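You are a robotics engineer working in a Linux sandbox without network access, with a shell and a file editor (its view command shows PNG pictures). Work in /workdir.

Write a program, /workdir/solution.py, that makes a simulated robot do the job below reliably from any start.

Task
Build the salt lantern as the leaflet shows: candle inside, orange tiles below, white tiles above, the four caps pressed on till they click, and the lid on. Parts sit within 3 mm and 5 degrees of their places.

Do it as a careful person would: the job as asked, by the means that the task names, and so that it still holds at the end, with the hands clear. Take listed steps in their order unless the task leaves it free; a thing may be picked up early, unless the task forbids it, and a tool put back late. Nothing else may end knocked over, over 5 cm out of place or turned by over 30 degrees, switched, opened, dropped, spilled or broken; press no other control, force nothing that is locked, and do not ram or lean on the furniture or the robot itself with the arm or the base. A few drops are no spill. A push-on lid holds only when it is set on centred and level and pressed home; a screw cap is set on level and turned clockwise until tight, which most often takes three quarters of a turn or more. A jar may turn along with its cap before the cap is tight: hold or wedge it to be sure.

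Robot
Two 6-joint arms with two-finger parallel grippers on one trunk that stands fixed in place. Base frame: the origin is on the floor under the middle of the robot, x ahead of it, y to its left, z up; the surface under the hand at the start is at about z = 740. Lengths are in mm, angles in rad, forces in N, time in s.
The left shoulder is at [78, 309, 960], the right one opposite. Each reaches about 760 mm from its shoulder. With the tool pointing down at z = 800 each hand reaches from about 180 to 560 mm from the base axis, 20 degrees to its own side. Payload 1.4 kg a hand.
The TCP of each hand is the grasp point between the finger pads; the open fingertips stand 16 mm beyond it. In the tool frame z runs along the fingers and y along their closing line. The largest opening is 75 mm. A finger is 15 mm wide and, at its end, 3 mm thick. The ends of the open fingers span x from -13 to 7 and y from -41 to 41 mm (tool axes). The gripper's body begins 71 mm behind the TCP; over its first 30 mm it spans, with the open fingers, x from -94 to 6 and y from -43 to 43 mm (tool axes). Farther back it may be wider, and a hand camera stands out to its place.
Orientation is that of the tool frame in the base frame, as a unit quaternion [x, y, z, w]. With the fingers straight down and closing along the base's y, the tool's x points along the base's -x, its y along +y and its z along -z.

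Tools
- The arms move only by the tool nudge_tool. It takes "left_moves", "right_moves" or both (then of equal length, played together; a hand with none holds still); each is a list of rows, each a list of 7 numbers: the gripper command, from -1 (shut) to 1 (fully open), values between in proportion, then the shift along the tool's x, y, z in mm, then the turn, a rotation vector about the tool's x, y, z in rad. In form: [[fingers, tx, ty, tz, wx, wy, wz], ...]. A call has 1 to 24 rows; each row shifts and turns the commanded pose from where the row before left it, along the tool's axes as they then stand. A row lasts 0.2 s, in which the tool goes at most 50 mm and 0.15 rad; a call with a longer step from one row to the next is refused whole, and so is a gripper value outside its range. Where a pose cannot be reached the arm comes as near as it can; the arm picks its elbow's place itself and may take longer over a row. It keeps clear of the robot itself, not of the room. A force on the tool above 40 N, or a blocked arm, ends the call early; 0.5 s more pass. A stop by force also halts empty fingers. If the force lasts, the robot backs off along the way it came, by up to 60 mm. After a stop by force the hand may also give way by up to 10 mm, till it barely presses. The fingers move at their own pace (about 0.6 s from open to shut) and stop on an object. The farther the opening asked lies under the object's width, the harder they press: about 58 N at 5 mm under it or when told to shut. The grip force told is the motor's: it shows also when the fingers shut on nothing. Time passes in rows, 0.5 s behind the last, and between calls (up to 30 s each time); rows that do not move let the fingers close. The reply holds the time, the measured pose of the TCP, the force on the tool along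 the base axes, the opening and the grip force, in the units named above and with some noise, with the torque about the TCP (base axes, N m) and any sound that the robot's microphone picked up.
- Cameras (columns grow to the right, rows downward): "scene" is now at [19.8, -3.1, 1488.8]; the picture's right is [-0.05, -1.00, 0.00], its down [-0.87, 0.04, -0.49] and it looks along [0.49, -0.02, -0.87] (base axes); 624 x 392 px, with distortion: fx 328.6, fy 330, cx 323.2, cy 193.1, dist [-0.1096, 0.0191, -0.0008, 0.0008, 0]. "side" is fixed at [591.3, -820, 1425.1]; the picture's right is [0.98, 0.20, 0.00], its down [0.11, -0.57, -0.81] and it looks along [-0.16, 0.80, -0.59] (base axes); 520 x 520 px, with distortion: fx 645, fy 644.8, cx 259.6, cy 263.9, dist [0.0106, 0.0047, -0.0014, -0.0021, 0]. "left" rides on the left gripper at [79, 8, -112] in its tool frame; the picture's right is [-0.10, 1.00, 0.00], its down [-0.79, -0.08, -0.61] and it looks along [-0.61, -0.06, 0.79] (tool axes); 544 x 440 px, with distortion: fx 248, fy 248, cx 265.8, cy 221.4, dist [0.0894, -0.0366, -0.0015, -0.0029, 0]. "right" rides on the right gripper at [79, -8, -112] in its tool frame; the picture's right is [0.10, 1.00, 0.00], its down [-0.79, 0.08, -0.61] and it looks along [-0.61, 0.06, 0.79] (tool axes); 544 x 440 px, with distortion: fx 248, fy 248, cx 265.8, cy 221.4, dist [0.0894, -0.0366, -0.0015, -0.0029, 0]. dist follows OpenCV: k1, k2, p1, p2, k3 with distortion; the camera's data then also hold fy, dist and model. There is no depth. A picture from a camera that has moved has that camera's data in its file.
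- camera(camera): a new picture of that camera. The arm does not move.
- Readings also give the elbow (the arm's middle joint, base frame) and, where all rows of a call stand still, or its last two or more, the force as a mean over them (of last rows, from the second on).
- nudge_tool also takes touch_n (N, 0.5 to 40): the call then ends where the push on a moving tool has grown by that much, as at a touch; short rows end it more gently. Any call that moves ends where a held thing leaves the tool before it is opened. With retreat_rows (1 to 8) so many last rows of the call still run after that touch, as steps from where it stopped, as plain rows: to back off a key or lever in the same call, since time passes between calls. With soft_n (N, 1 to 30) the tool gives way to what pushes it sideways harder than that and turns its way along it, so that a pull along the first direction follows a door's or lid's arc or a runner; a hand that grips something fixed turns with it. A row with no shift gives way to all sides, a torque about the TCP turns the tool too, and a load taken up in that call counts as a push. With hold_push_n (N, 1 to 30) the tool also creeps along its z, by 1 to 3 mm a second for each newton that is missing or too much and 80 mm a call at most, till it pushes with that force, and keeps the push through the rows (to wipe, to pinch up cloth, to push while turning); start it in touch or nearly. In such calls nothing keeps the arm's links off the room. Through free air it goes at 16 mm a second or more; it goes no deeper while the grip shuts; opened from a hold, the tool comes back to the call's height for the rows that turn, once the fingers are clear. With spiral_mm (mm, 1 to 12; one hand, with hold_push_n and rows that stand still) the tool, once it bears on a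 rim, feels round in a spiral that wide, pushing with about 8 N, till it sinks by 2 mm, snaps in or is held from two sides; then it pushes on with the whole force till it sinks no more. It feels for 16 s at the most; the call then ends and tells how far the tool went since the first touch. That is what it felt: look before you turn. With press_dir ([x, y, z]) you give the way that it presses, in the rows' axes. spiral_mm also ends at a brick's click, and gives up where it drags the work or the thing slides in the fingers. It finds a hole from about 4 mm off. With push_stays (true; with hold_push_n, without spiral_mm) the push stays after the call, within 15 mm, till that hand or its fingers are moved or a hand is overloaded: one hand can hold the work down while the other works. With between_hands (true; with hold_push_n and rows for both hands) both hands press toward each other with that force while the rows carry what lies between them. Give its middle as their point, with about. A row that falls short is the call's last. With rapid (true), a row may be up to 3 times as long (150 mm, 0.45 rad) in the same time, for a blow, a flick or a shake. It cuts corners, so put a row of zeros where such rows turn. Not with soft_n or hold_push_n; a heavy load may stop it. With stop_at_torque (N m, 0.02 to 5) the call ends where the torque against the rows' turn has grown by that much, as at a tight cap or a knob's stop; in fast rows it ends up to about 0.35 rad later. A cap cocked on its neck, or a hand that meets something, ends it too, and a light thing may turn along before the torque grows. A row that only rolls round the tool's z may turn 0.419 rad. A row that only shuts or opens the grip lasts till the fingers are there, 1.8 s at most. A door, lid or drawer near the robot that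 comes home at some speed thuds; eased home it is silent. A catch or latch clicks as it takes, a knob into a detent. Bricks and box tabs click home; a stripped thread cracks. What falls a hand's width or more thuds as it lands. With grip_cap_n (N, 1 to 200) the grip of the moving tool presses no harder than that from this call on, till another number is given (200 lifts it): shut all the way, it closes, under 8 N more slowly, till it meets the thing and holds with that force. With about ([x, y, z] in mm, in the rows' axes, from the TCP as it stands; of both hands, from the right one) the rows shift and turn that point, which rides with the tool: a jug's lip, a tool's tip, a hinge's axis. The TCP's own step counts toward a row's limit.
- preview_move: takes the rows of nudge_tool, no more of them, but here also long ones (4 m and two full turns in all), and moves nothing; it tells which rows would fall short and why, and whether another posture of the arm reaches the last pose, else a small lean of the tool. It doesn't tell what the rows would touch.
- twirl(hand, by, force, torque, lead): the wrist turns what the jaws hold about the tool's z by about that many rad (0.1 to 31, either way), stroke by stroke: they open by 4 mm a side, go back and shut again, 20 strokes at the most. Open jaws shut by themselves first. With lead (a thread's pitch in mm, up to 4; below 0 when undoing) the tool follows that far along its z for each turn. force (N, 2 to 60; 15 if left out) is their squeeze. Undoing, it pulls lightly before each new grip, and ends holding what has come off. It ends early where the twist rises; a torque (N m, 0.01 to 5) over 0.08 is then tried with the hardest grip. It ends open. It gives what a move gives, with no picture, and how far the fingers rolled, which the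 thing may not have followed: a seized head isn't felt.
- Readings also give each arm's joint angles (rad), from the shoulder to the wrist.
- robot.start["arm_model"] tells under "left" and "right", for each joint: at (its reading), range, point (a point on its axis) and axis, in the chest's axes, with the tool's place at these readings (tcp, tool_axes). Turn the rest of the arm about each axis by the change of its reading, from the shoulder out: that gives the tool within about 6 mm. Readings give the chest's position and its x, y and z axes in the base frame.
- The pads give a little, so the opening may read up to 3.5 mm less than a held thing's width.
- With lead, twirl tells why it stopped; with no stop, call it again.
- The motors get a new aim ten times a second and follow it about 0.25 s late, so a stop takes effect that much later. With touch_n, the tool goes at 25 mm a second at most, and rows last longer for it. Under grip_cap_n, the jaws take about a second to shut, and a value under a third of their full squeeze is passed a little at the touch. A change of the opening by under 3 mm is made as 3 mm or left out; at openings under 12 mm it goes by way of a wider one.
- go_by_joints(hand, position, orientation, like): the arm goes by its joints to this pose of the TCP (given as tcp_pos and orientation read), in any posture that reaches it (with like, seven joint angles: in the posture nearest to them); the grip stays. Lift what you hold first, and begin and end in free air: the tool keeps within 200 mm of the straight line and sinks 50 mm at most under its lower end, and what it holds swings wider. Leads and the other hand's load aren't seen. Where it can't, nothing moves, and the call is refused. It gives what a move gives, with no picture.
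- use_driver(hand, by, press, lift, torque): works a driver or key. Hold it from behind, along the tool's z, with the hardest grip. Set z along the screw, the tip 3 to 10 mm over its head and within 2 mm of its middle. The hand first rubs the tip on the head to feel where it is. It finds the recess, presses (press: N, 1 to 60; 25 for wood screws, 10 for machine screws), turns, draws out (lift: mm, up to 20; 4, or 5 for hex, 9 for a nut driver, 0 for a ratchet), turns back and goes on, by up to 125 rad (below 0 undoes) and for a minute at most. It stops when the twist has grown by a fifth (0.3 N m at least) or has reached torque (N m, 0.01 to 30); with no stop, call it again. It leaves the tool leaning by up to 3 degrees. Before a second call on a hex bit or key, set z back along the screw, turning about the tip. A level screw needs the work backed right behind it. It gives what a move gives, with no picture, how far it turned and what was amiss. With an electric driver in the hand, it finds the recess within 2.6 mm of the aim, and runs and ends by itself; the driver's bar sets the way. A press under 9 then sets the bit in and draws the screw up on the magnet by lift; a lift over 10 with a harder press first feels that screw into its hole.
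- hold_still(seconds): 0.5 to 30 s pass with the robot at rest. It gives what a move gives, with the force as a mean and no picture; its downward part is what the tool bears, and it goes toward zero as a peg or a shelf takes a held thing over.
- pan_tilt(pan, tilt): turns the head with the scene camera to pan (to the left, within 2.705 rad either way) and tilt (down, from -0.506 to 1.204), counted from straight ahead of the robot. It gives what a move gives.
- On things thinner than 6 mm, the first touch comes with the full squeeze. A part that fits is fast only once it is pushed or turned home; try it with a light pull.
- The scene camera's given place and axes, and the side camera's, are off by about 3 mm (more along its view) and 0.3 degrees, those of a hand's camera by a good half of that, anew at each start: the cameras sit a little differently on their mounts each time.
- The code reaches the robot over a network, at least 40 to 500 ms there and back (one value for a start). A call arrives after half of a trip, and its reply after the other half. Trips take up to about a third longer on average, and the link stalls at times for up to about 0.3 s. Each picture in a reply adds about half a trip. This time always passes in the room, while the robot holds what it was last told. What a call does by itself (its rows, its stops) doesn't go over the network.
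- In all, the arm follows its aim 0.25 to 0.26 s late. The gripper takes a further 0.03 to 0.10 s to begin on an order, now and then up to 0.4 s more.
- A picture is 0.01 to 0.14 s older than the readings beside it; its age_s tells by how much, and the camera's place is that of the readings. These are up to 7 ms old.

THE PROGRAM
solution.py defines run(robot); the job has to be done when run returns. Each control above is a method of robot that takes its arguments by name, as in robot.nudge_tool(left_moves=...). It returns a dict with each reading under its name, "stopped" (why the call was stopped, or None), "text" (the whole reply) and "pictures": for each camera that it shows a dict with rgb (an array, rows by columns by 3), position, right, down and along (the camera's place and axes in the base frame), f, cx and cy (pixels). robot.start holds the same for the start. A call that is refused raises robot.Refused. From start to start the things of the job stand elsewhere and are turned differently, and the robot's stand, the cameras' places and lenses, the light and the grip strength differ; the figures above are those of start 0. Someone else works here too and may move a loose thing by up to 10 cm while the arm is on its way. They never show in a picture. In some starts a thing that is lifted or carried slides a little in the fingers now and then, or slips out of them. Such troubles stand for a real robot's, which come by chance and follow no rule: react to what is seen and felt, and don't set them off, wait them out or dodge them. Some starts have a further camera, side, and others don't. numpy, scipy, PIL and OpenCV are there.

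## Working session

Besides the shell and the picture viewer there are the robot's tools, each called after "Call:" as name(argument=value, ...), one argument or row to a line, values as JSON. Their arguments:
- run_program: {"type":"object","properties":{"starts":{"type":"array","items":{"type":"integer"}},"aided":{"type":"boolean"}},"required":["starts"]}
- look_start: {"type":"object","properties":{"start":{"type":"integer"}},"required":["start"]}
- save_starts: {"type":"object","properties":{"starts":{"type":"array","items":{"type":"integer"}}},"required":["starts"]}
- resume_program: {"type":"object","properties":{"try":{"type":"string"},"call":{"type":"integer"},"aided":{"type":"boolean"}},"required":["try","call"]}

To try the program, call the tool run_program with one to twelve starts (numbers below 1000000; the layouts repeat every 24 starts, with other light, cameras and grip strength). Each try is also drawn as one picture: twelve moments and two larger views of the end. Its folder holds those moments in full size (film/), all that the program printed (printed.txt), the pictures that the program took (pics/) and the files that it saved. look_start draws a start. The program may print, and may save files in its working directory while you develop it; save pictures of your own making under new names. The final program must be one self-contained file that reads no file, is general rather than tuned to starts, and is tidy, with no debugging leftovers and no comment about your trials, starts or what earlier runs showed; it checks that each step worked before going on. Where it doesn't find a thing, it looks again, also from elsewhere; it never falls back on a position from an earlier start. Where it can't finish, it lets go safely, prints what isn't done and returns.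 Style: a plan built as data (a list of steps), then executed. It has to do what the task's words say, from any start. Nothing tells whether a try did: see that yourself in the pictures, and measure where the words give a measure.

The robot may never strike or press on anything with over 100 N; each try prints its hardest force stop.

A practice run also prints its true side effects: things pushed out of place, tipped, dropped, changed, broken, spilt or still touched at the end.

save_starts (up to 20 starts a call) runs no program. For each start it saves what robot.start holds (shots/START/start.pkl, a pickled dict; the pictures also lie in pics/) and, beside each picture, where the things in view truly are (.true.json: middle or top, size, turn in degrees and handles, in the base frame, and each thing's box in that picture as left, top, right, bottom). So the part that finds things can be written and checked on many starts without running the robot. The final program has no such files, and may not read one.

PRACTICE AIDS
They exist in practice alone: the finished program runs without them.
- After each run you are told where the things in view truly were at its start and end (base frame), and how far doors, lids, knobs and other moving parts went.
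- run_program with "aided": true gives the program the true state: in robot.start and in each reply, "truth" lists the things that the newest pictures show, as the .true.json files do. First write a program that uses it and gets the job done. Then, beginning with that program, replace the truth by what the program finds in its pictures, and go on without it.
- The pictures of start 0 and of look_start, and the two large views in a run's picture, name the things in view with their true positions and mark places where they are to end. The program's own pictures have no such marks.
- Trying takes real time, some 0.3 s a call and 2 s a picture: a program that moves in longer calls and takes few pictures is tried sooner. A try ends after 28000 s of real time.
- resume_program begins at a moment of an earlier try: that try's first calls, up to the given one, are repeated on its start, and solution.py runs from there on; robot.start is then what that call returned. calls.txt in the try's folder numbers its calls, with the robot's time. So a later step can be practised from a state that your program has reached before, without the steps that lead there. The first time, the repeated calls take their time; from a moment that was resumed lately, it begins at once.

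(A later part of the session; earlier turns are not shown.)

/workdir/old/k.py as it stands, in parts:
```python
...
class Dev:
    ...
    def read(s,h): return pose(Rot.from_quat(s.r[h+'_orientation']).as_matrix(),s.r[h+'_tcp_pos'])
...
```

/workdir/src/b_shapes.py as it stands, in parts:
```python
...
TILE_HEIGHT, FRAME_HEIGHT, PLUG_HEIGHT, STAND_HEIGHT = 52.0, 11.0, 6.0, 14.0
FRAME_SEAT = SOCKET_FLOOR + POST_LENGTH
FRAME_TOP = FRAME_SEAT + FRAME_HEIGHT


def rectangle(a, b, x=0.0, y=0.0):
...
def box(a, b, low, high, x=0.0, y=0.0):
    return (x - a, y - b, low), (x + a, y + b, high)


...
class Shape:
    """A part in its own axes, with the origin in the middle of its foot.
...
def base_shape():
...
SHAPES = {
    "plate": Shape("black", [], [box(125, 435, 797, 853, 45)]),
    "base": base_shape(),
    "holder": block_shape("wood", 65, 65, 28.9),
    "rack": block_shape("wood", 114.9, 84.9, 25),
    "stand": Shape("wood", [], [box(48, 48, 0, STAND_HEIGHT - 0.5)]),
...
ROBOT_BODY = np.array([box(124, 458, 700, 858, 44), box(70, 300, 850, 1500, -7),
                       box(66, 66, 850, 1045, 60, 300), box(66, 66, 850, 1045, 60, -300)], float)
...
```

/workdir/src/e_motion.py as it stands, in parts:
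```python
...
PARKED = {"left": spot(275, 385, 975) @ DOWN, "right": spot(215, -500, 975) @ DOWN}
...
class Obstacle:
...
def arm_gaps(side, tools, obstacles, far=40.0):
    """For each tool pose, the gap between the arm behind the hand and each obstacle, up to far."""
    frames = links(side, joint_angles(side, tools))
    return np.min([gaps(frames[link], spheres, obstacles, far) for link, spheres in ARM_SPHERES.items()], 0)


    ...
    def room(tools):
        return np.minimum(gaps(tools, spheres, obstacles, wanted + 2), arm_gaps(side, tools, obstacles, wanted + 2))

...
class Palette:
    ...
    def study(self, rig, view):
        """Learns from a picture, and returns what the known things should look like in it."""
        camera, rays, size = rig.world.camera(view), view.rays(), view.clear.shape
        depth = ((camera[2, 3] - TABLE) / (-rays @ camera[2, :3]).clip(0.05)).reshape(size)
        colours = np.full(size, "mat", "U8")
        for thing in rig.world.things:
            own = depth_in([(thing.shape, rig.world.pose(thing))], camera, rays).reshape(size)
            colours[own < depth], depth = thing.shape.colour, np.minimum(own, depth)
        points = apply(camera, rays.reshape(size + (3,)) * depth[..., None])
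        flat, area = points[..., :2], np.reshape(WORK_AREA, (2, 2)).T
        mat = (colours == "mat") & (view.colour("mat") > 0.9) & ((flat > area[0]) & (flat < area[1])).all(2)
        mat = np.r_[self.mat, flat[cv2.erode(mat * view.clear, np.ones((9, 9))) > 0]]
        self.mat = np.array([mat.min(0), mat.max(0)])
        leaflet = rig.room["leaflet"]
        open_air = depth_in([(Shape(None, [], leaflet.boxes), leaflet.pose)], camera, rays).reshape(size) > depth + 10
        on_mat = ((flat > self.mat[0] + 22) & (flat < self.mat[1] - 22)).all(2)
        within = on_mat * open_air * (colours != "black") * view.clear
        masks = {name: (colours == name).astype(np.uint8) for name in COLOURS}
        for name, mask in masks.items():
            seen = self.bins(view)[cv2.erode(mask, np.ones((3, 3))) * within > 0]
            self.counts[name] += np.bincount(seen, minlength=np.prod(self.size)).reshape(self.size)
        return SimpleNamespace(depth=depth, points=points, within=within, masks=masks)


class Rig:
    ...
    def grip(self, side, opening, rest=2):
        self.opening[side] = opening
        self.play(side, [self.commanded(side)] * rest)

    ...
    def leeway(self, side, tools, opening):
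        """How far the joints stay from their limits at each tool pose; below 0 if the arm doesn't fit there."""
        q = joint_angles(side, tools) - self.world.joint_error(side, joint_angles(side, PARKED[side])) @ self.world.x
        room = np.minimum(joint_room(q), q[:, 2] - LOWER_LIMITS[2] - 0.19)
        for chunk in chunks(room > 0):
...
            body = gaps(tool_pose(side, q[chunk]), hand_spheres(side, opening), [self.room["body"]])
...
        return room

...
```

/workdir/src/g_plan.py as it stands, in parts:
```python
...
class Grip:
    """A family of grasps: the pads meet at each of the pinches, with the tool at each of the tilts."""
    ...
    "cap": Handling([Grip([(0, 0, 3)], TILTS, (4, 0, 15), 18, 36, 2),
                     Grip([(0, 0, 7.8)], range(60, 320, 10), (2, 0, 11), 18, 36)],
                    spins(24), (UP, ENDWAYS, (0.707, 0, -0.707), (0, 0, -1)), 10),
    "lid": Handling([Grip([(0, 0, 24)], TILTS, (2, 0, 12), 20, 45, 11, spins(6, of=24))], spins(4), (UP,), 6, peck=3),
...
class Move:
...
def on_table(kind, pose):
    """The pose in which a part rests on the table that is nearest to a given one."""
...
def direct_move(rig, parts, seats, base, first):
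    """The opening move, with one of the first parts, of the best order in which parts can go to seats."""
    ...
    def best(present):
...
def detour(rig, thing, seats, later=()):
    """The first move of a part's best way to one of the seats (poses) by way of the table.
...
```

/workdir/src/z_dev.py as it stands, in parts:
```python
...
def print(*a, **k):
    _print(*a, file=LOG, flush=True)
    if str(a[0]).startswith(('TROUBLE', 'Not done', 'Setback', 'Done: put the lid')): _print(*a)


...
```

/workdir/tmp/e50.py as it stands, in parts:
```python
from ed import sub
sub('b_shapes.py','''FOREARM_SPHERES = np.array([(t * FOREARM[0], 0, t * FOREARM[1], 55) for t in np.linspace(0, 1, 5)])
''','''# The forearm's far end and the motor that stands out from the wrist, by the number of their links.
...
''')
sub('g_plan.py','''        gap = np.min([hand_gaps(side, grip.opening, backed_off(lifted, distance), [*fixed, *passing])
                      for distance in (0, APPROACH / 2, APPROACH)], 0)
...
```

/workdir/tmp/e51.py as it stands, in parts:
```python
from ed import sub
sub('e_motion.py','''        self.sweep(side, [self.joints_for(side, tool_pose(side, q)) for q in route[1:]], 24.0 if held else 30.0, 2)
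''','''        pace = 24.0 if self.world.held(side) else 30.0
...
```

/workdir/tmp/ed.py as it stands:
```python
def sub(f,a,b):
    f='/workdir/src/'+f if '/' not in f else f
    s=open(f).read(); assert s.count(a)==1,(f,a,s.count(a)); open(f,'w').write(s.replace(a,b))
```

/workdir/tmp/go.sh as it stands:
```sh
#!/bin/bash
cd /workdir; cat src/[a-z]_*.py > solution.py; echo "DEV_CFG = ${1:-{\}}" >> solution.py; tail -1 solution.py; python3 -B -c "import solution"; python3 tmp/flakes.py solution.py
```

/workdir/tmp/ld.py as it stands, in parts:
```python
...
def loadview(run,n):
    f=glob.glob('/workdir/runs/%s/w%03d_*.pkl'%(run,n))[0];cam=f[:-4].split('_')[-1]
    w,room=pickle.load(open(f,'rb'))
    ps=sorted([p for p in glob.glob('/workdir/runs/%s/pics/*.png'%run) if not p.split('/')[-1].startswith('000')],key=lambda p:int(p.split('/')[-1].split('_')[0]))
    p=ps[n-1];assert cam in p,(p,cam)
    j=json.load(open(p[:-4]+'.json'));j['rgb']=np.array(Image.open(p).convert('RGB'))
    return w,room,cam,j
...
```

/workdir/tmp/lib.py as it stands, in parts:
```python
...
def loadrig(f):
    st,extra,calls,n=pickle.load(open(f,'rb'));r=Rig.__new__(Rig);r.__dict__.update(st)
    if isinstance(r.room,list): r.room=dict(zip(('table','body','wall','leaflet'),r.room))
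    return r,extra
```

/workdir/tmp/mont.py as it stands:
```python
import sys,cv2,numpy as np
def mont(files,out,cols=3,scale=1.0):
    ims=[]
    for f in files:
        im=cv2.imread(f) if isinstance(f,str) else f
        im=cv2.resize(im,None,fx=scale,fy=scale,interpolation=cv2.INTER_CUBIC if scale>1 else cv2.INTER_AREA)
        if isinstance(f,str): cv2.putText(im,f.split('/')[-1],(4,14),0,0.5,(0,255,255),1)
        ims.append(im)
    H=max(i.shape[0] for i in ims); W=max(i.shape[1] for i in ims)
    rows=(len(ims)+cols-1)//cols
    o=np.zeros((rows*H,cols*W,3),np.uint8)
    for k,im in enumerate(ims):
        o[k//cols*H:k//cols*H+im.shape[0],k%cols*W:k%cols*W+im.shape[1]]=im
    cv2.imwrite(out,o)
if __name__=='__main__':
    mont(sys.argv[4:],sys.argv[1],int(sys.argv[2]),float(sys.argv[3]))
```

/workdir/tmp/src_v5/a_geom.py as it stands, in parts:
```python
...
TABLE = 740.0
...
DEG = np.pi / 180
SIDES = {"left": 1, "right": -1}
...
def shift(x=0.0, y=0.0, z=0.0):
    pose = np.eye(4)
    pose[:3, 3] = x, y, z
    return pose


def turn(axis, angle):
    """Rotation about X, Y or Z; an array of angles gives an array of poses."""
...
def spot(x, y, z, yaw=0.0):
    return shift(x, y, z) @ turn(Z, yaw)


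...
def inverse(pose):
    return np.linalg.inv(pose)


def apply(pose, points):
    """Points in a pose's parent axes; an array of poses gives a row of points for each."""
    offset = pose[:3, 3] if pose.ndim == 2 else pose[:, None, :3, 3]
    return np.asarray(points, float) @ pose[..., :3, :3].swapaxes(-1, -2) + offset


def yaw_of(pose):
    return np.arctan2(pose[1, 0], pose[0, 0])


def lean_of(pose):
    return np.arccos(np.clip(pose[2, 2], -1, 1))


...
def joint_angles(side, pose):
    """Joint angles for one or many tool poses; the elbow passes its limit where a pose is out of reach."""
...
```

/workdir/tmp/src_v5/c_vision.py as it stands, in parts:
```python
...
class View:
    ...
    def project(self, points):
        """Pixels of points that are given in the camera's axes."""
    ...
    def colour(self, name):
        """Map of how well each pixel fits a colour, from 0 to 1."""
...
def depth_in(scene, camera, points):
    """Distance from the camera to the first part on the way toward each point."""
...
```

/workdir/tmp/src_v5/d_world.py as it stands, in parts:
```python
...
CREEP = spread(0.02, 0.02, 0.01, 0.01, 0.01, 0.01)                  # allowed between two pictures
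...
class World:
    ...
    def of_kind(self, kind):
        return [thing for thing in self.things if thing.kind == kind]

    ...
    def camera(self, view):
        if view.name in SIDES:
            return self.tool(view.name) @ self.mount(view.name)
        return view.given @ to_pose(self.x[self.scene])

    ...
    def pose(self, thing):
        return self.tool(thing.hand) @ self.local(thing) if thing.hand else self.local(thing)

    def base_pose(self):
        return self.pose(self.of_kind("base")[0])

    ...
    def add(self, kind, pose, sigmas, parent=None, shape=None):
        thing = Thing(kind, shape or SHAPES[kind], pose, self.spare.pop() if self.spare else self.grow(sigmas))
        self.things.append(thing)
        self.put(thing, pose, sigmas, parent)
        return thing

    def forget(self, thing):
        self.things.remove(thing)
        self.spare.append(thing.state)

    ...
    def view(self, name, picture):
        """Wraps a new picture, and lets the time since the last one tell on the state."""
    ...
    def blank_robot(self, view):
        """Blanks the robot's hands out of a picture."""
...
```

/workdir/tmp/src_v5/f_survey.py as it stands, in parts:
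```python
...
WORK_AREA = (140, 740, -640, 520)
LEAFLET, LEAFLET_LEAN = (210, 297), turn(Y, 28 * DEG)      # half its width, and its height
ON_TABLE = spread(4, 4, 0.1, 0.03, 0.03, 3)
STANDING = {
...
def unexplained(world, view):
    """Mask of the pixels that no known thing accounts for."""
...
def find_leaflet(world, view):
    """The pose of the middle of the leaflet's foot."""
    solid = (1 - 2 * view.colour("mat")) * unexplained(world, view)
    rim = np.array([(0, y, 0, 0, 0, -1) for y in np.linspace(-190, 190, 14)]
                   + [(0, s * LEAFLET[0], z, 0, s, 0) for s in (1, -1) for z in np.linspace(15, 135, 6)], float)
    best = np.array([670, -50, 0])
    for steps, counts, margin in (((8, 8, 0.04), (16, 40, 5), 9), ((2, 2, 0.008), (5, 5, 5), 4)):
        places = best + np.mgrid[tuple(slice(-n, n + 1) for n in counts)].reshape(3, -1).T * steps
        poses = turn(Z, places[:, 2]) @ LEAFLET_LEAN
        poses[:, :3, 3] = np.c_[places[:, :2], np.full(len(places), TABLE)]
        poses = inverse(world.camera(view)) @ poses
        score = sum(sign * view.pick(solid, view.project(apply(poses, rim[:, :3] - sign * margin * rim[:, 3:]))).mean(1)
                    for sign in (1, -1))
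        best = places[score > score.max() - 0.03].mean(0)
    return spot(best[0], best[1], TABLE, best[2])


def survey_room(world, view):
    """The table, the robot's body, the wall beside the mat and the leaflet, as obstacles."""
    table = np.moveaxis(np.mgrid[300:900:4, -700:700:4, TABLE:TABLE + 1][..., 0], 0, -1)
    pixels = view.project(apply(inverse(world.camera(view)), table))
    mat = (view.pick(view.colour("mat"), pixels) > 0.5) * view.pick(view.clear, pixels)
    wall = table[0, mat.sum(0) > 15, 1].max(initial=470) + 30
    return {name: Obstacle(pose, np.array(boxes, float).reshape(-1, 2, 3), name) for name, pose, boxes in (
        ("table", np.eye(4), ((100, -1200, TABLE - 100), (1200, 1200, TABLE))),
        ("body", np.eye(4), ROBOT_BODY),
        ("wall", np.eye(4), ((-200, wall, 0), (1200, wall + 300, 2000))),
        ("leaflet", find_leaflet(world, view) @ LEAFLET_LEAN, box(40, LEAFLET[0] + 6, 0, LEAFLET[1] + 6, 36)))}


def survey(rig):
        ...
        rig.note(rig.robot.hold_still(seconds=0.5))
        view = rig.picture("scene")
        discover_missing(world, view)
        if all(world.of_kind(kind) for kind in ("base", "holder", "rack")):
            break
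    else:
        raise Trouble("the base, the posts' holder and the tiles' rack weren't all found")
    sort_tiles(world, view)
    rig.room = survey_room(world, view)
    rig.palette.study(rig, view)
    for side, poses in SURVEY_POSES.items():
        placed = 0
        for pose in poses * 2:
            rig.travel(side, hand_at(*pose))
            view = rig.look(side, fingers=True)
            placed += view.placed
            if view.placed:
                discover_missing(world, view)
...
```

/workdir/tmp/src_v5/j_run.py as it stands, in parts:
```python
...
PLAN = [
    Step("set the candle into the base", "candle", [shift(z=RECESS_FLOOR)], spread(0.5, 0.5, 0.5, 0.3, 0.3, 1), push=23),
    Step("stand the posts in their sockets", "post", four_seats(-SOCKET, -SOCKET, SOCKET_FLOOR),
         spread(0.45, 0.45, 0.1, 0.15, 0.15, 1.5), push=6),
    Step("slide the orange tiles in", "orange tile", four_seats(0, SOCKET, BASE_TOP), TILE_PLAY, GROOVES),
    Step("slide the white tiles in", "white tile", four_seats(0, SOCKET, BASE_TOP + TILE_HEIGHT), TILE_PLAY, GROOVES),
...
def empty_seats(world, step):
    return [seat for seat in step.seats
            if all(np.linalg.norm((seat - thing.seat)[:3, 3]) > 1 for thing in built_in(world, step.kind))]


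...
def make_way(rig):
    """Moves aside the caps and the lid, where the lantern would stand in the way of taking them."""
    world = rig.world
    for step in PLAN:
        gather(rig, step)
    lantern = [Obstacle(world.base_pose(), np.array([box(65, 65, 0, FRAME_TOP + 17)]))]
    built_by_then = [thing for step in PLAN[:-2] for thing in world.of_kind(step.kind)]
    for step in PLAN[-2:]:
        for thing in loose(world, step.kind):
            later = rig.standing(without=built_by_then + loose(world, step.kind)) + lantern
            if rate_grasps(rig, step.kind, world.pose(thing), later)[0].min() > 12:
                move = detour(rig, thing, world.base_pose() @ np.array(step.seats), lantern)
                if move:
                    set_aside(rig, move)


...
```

View /workdir/tmp/m.png

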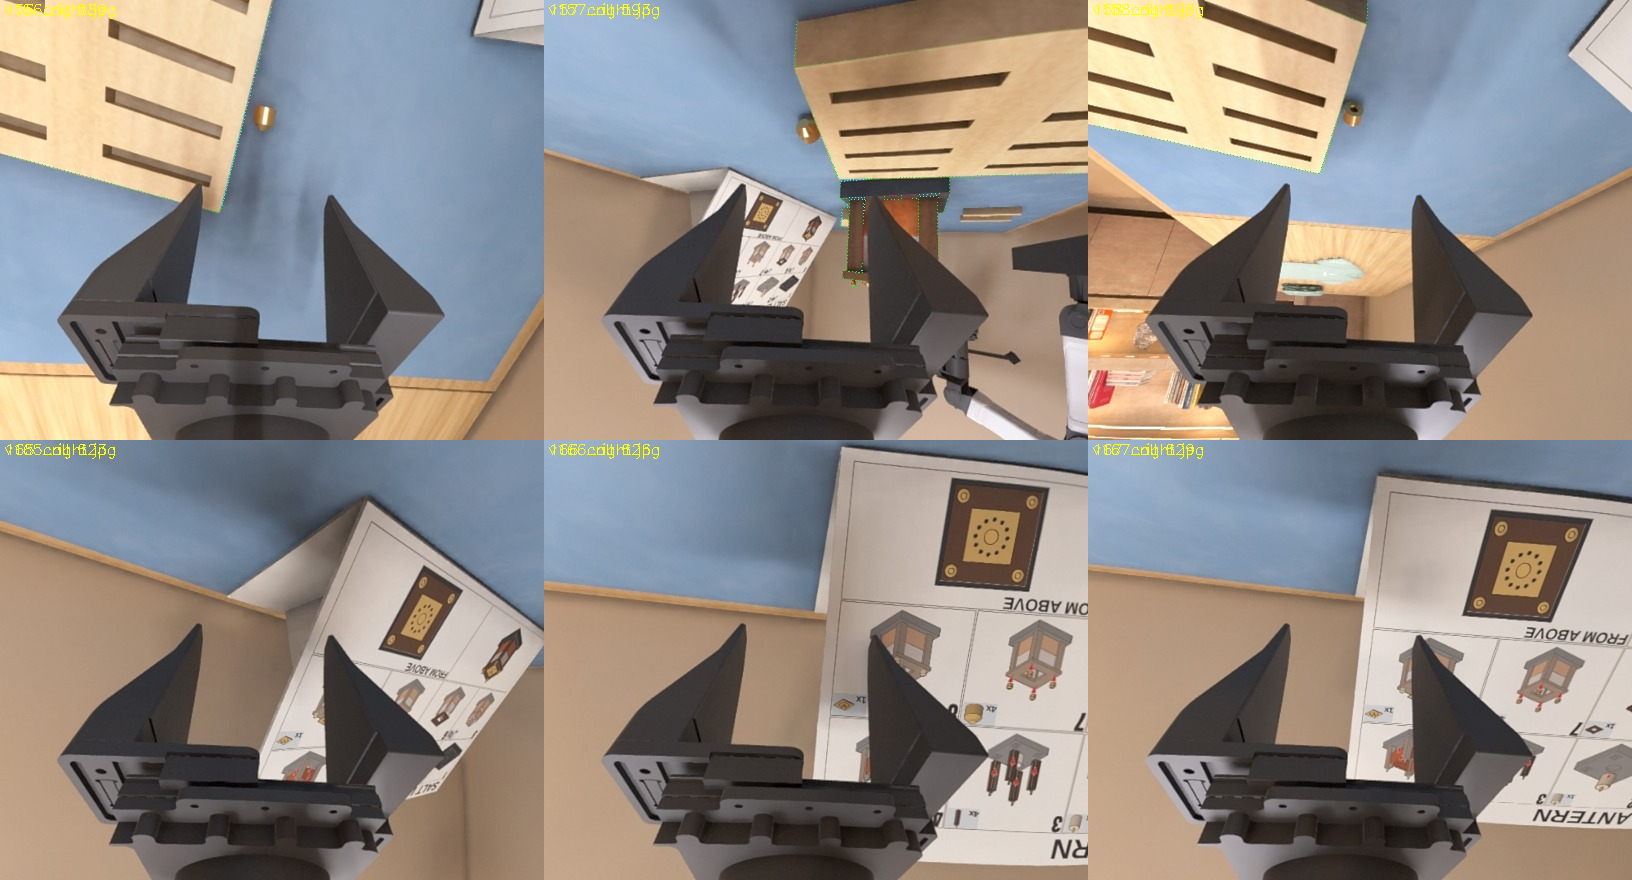

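```bash
cd /workdir/tmp && cat ld.py cl.py sh.py; cat > t45.py <<'E'
from lib import *
L=json.load(open('layouts.json'))
for k,f in sorted(L.items(),key=lambda a:int(a[0])):
    r,_=loadrig(f); P=r.room['leaflet'].pose
    x=sorted(glob.glob(f.rsplit('/',1)[0]+'/x*.pkl'))
    d=''
    if x:
        r2,_=loadrig(x[0]); D=r2.world.base_pose()@inverse(r.world.base_pose()); d=(D@P)[:3,3]-P[:3,3],yaw_of(D)/DEG
    print(k,'leaflet',P[:2,3],'%.1f'%(yaw_of(P)/DEG),'wall',r.room['wall'].boxes[0,0,1],d)
E
python3 t45.py
```

```text
from lib import *
from PIL import Image
def loadview(run,n):
    f=glob.glob('/workdir/runs/%s/w%03d_*.pkl'%(run,n))[0];cam=f[:-4].split('_')[-1]
    w,room=pickle.load(open(f,'rb'))
    ps=sorted([p for p in glob.glob('/workdir/runs/%s/pics/*.png'%run) if not p.split('/')[-1].startswith('000')],key=lambda p:int(p.split('/')[-1].split('_')[0]))
    p=ps[n-1];assert cam in p,(p,cam)
    j=json.load(open(p[:-4]+'.json'));j['rgb']=np.array(Image.open(p).convert('RGB'))
    return w,room,cam,j
def mkview(run,n):
    w,room,cam,j=loadview(run,n);v=w.view(cam,j);w.blank_robot(v);return w,v
def truth(run,n): return json.load(open('/workdir/runs/%s/t%03d.json'%(run,n)))
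def crop(w,v,t,sc,half=70,ov=True):
    c=v.project(apply(inverse(w.camera(v))@w.pose(t),t.shape.centre))*sc
    im=draw(w,v,sc) if ov else cv2.resize((255*(v.rgb[...,::-1]/255.)**.75).astype(np.uint8),None,fx=sc,fy=sc,interpolation=cv2.INTER_CUBIC)
    return cv2.getRectSubPix(im,(int(2*half*sc),int(1.4*half*sc)),tuple(map(float,c)))
from ld import *
import functools
def asrig(w,room,pal):
    if isinstance(room,list): room={o.owner:o for o in room}
    r=Rig.__new__(Rig);r.world=w;r.room=room;r.palette=pal;r.unease=0;return r
@functools.cache
def palette(run):
    pal=Palette();room=loadview(run,3)[1]
    for n in range(1,8):
        _,_,cam,j=loadview(run,n);w=loadview(run,max(n,2))[0];v=w.view(cam,j);w.blank_robot(v)
        if n>1: w.fit(v,w.things)
        pal.study(asrig(w,room,pal),v)
    return pal
def clue(run,n,kind,forget=None):
    w,room,cam,j=loadview(run,n);v=w.view(cam,j);w.blank_robot(v)
    if forget: forget(w)
    w.fit(v,[t for t in w.things if not t.hand])
    return Clue(asrig(w,room,palette(run)),v,kind)
def pair(c):
    im=(255*(c.view.rgb[...,::-1]/255.)**.75).astype(np.uint8);e=c.evidence
    ev=np.dstack([(-e).clip(0)*110,e.clip(0)*255,e.clip(0)*255]).astype(np.uint8)
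    return cv2.resize(np.hstack([im,ev]),(1088,440 if im.shape[1]==544 else 342))
import sys,glob
from mont import mont
fs=[]
for a in sys.argv[1:]:
    if '_' in a: run=a
    else: fs+=glob.glob('/workdir/runs/%s/v%03d_*.jpg'%(run.replace('_','_start'),int(a)))
mont(fs,'/workdir/tmp/m.png',3 if len(fs)>4 else 2)
0 leaflet [680. -38.] 0.9 wall 598.0 (array([-3.47,  4.65,  0.03]), np.float64(0.4056656672937584))
1 leaflet [666. -44.] 0.2 wall 598.0 (array([-1.09, -9.29,  0.07]), np.float64(-0.6027127637883215))
2 leaflet [716.57 -84.57] 0.7 wall 562.0 (array([ -2.8 , -17.17,  -0.15]), np.float64(-1.0080068485163332))
3 leaflet [624.8  -9.2] -0.3 wall 606.0 (array([  1.65, -13.44,   0.22]), np.float64(-0.9621984896427329))
4 leaflet [ 651.33 -146.67] -5.2 wall 538.0 (array([ 6.04,  3.31, -0.55]), np.float64(0.19444437015427957))
8 leaflet [624. -90.] -0.5 wall 550.0 (array([ 2.98, -3.56,  0.2 ]), np.float64(-0.1068915722233011))
9 leaflet [648.28 -32.  ] 2.3 wall 642.0 (array([ 2.25, 11.39,  0.04]), np.float64(1.0988569120898046))
10 leaflet [616.  36.] 1.4 wall 650.0 (array([-2.79, -3.91, -0.32]), np.float64(-0.343534008113824))
11 leaflet [ 614. -150.] -1.6 wall 500.0 (array([ 0.87, -8.66, -0.41]), np.float64(-0.8915117298437251))
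12 leaflet [680.62 -34.  ] -4.0 wall 590.0 
14 leaflet [ 673.16 -108.  ] 1.1 wall 598.0 
16 leaflet [618.33 -44.67] 1.4 wall 550.0 (array([ -6.06, -17.53,   0.2 ]), np.float64(-1.3168416473670197))
17 leaflet [ 622.67 -137.33] -1.0 wall 506.0 (array([ 2.39, -7.21, -0.21]), np.float64(0.009057127101765481))
18 leaflet [ 660. -157.] -3.2 wall 510.0 (array([  1.41, -12.1 ,  -0.24]), np.float64(-0.5613225046705576))
19 leaflet [626. -83.] -0.9 wall 550.0 (array([-5.76, -0.13, -0.09]), np.float64(-0.11194374279172917))
20 leaflet [664.8 -61.6] 2.1 wall 550.0 (array([-2.23,  1.3 , -0.28]), np.float64(0.2535045297107198))
21 leaflet [627. -46.] -0.9 wall 594.0 (array([ -4.54, -17.2 ,  -2.19]), np.float64(-1.2909315868388553))
22 leaflet [619.33 -29.33] -0.5 wall 502.0 (array([-6.18, -2.79, -0.08]), np.float64(-0.32487032073354916))
23 leaflet [605.   -69.33] -2.7 wall 546.0 (array([ 7.73, -0.01, -0.05]), np.float64(0.22417556038249686))
```

```bash
cd /workdir/tmp && cat > t46.py <<'E'
from ld import *
ims=[]
for run in ('024_start118','024_start112','024_start124','024_start123'):
    w,room,cam,j=loadview(run,2); j=loadview(run,1)[3]
    for s in SIDES: w.arms[s].q=joint_angles(s,PARKED[s])
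    v=w.view('scene',j);w.blank_robot(v)
    P=find_leaflet(w,v)@LEAFLET_LEAN
    im=np.ascontiguousarray(v.rgb[...,::-1]).astype(np.uint8)
    solid=((1-2*v.colour('mat'))*unexplained(w,v)*127+128).astype(np.uint8); solid=np.dstack([solid]*3)
    for i in (im,solid): cv2.polylines(i,[v.project(apply(inverse(w.camera(v))@P,[(0,210,135),(0,210,0),(0,0,0),(0,-210,0),(0,-210,135)])).astype(np.int32)],False,(0,0,255),1)
    ims.append(np.hstack([im[:220],solid[:220]]));print(P[:2,3])
cv2.imwrite('m.png',np.vstack(ims))
E
python3 t46.py; grep -n "def colour" -B2 -A16 ../src/c_vision.py; grep -n "def learn_mat" -A22 ../src/c_vision.py; grep -n "^COLOURS" -A12 ../src/c_vision.py
```

```text
[619.33 -29.33]
[618.33 -44.67]
[ 651.33 -146.67]
[624.8  -9.2]
75-        self.tones = tones - np.median(seen[seen[:, 1] > np.percentile(seen[:, 1], 92) - 0.07], 0)
76-
77:    def colour(self, name):
78-        """Map of how well each pixel fits a colour, from 0 to 1."""
79-        if name not in self.maps:
80-            self.maps[name] = np.max([np.prod(
81-                [np.clip(0.5 + np.minimum(self.tones[..., i] - low, high - self.tones[..., i]) / soft, 0, 1)
82-                 for i, ((low, high), soft) in enumerate(zip(ranges, COLOUR_SOFTNESS))], 0)
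83-                for ranges in COLOURS[name]], 0).astype(np.float32)
84-        return self.maps[name]
85-
86-    def contrast(self, slope, brightness):
87-        """How surely a slope of colour is an edge, from 0 to 1."""
88-        return np.clip((slope - 2 * self.grain) / (1.5 + 2 * self.grain + 0.06 * brightness), 0, 1)
89-
90-    def edge_maps(self, radius):
91-        """For each direction, how much of an edge lies within a radius of each pixel."""
92-        if 0 not in self.maps:
93-            dx, dy = (cv2.Sobel(self.smooth, -1, i, 1 - i, scale=0.125) for i in (1, 0))
66:    def learn_mat(self, camera):
67-        """Takes the mat's colour from the pixels that look onto the table."""
68-        logs = np.log(self.smooth + 6)
69-        tones = np.stack([logs.mean(2), logs[..., 2] - logs[..., 0],
70-                          logs[..., 1] - (logs[..., 0] + logs[..., 2]) / 2], -1)
71-        table = np.mgrid[200:700:8, -550:450:8, TABLE:TABLE + 1].reshape(3, -1).T
72-        pixels = self.project(apply(inverse(camera), table))
73-        seen = self.pick(tones, pixels[self.pick(self.clear, pixels) > 0])
74-        seen = seen if len(seen) > 200 else tones[::4, ::4].reshape(-1, 3)
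75-        self.tones = tones - np.median(seen[seen[:, 1] > np.percentile(seen[:, 1], 92) - 0.07], 0)
76-
77-    def colour(self, name):
78-        """Map of how well each pixel fits a colour, from 0 to 1."""
79-        if name not in self.maps:
80-            self.maps[name] = np.max([np.prod(
81-                [np.clip(0.5 + np.minimum(self.tones[..., i] - low, high - self.tones[..., i]) / soft, 0, 1)
82-                 for i, ((low, high), soft) in enumerate(zip(ranges, COLOUR_SOFTNESS))], 0)
83-                for ranges in COLOURS[name]], 0).astype(np.float32)
84-        return self.maps[name]
85-
86-    def contrast(self, slope, brightness):
87-        """How surely a slope of colour is an edge, from 0 to 1."""
88-        return np.clip((slope - 2 * self.grain) / (1.5 + 2 * self.grain + 0.06 * brightness), 0, 1)
6:COLOURS = {
7-    "mat": [((-9, 9), (-0.18, 9), (-9, 9))],
8-    "slate": [((-1.4, 0.1), (-0.58, -0.2), (-9, 9))],
9-    "wood": [((-0.2, 0.8), (-1.3, -0.55), (-0.04, 0.1))],
10-    "walnut": [((-2.5, 0.15), (-1.7, -0.55), (-0.2, 0.01))],
11-    "brass": [((-2.5, 0.6), (-9, -0.4), (0.015, 9)), ((0.3, 9), (-9, -0.3), (-9, 9))],
12-    "white": [((-0.15, 9), (-0.85, -0.25), (-9, 9))],
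13-    "orange": [((-1.5, 0.5), (-9, -0.95), (-9, 0.04))],
14-}
15-COLOUR_SOFTNESS = (0.25, 0.12, 0.04)
16-DIRECTIONS = 8
17-
18-
```

View /workdir/tmp/m.png

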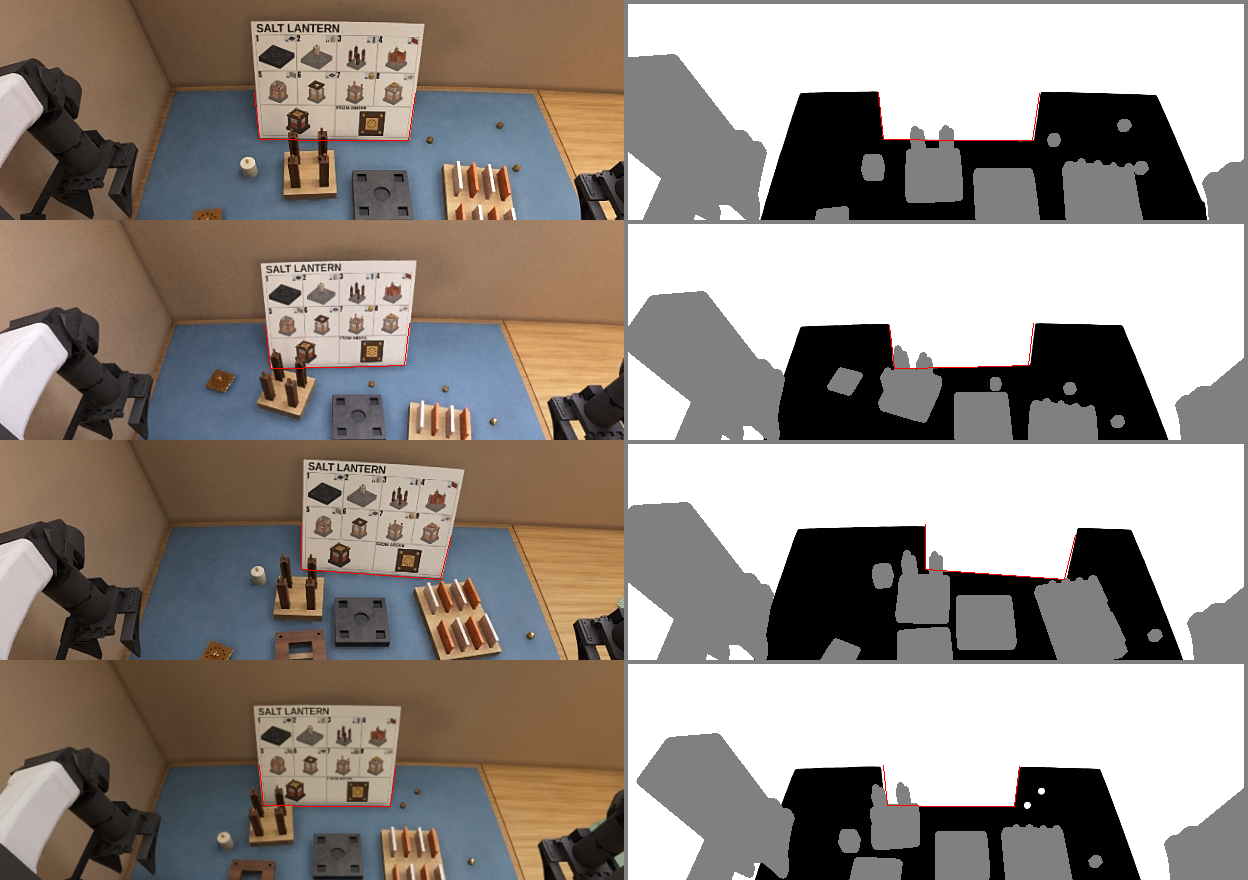

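```bash
cd /workdir && cat > tmp/e52.py <<'E'
from ed import sub
sub('b_shapes.py','''    "base": base_shape(),
''','''    "leaflet": Shape("black", [], [box(40, LEAFLET[0] + 8, 0, LEAFLET[1] + 8, 36)]),
    "base": base_shape(),
''')
sub('b_shapes.py','''FRAME_TOP = FRAME_SEAT + FRAME_HEIGHT
''','''FRAME_TOP = FRAME_SEAT + FRAME_HEIGHT
LEAFLET, LEAFLET_LEAN = (210, 297), turn(Y, 28 * DEG)      # half its width, and its height
''')
sub('f_survey.py','''LEAFLET, LEAFLET_LEAN = (210, 297), turn(Y, 28 * DEG)      # half its width, and its height
''','')
sub('f_survey.py','''    return spot(best[0], best[1], TABLE, best[2])
''','''    return spot(best[0], best[1], TABLE, best[2]) @ LEAFLET_LEAN
''')
sub('f_survey.py','''the wall beside the mat and the leaflet, as''','''and the wall beside the mat, as''')
sub('f_survey.py',"The table, the robot's body, and","The table, the robot's body and")
sub('f_survey.py','''.max(initial=470) + 30''','''.max(initial=470) + 15''')
sub('f_survey.py''','''(1200, wall + 300, 2000))),
        ("leaflet", find_leaflet(world, view) @ LEAFLET_LEAN, box(40, LEAFLET[0] + 6, 0, LEAFLET[1] + 6, 36)))}''','''(1200, wall + 300, 2000))))}''')
sub('f_survey.py','''    return {name: Obstacle(pose, np.array(boxes, float).reshape(-1, 2, 3), name) for name, pose, boxes in (
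        ("table", np.eye(4), ((100, -1200, TABLE - 100), (1200, 1200, TABLE))),
        ("body", np.eye(4), ROBOT_BODY),
        ("wall", np.eye(4), ((-200, wall, 0), (1200, wall + 300, 2000))))}''','''    room = {"table": [box(550, 1200, TABLE - 100, TABLE, 650)], "body": ROBOT_BODY,
            "wall": [box(700, 150, 0, 2000, 500, wall + 150)]}
    return {name: Obstacle(np.eye(4), np.array(boxes, float), name) for name, boxes in room.items()}''')
sub('f_survey.py','''    rig.room = survey_room(world, view)
''','''    if not rig.room:
        rig.room = survey_room(world, view)
        world.add("leaflet", inverse(world.base_pose()) @ find_leaflet(world, view), CREEP, world.of_kind("base")[0])
''')
sub('e_motion.py','''        leaflet = rig.room["leaflet"]
        open_air = depth_in([(Shape(None, [], leaflet.boxes), leaflet.pose)], camera, rays).reshape(size) > depth + 10
''','')
sub('e_motion.py','''on_mat * open_air * (colours != "black") * view.clear''','''on_mat * cv2.erode((colours != "any").astype(np.uint8), np.ones((9, 9))) * view.clear''')
sub('b_shapes.py','"plate": Shape("black"','"plate": Shape("any"')
sub('b_shapes.py','"leaflet": Shape("black"','"leaflet": Shape("any"')
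sub('e_motion.py','''            walls = arm_gaps(side, tools[chunk], [self.room["wall"], self.room["leaflet"]])
''','')
sub('e_motion.py','''room[chunk[(walls.min(1) < 25) | (body[:, 0] < 0)]] = -1''','''room[chunk[body[:, 0] < 0]] = -1''')
sub('e_motion.py',"below 0 if the arm doesn't fit there.","below 0 where the body is in the way.")
sub('g_plan.py','''                     Grip([(0, 0, 7.8)], range(60, 320, 10), (2, 0, 11), 18, 36)],
''','''                     Grip([(0, 0, 7.8)], range(60, 320, 10), (2, 0, 11), 18, 34),
                     Grip([(0, 0, 0)], [0], (2, 0, 11), 17, 26, axes=shift(z=8.5) @ turn(X, (-np.pi / 2, np.pi / 2)))],
''')
sub('j_run.py','box(65, 65, 0, FRAME_TOP + 17)','box(70, 70, 0, FRAME_TOP + 17)')
E
grep -n '"black"' src/*.py; cd tmp; python3 e52.py; ./go.sh
python3 - <<'E'
s=open('lib.py').read()
s=s.replace("    return r,extra","    if 'leaflet' in r.room: r.world.add('leaflet',r.room.pop('leaflet').pose,CREEP)\n    return r,extra")
s+='''
def show(r,m):
    if not m: return None
    P=r.world.pose(m.thing)@m.alike; f=lambda T:'%.0f head %.0f'%(np.arctan2(-T[2,0],-T[2,2])/DEG,np.arctan2(-T[0,1],T[1,1])/DEG)
    return '%s %s w%d cost %.1f at %s tilt %s -> %s lean %.0f'%(m.thing.kind,m.side,m.grip.width,m.cost,P[:3,3],f(P@m.grasp),m.target[:3,3],lean_of(m.target)/DEG)
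'''
open('lib.py','w').write(s)
E
cat > t47.py <<'E'
from lib import *
r,_=loadrig('/workdir/runs/024_start112/s597.pkl'); w=r.world; st=PLAN[5]; r.unease=0
R=w.pose(w.of_kind('rack')[0])
for gap in (1,7):
  for a in (0,30,45,60,90):
    P=on_table('cap',R@shift(130,0,9)@turn(Z,a*DEG)@turn(Y,np.pi/2)@shift(z=-8.5))
    x=apply(inverse(R)@P,SHAPES['cap'].corners)[:,0].min()
    P=R@shift(115+gap-x)@inverse(R)@P
    c=w.add('cap',P,CREEP);t=time.time()
    print(gap,a,show(r,direct_move(r,[c],empty_seats(w,st),w.base_pose(),[c]) or detour(r,c,w.base_pose()@np.array(empty_seats(w,st)))),'%.1fs'%(time.time()-t),flush=True)
    w.forget(c)
E
python3 t47.py
```

```text
src/b_shapes.py:157:    "plate": Shape("black", [], [box(125, 435, 797, 853, 45)]),
src/e_motion.py:136:        within = on_mat * open_air * (colours != "black") * view.clear
DEV_CFG = {}
1 0 cap right w18 cost 20.5 at [ 444.87 -345.11  749.12] tilt 0 head -12 -> [260.   -88.5  749.12] lean 90 8.8s
1 30 None 8.7s
1 45 None 8.8s
1 60 None 9.2s
1 90 cap right w17 cost 19.7 at [ 451.92 -355.38  749.12] tilt 0 head -12 -> [ 520.   -468.5   749.12] lean 90 9.0s
7 0 cap right w18 cost 19.3 at [ 450.73 -346.41  749.11] tilt 0 head -12 -> [260.   -88.5  749.12] lean 90 8.8s
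7 30 cap right w18 cost 21.0 at [ 454.25 -351.54  749.11] tilt 0 head 18 -> [260.   -88.5  749.12] lean 90 8.5s
7 45 cap right w18 cost 15.5 at [ 455.71 -353.67  749.11] tilt -20 head 33 -> [ 49. -49. 143.] lean 0 0.4s
7 60 cap right w17 cost 19.7 at [ 456.83 -355.3   749.11] tilt 0 head -42 -> [ 520.   -468.5   749.12] lean 90 8.6s
7 90 cap right w17 cost 18.6 at [ 457.78 -356.68  749.11] tilt 0 head -12 -> [ 520.   -468.5   749.12] lean 90 8.4s
```

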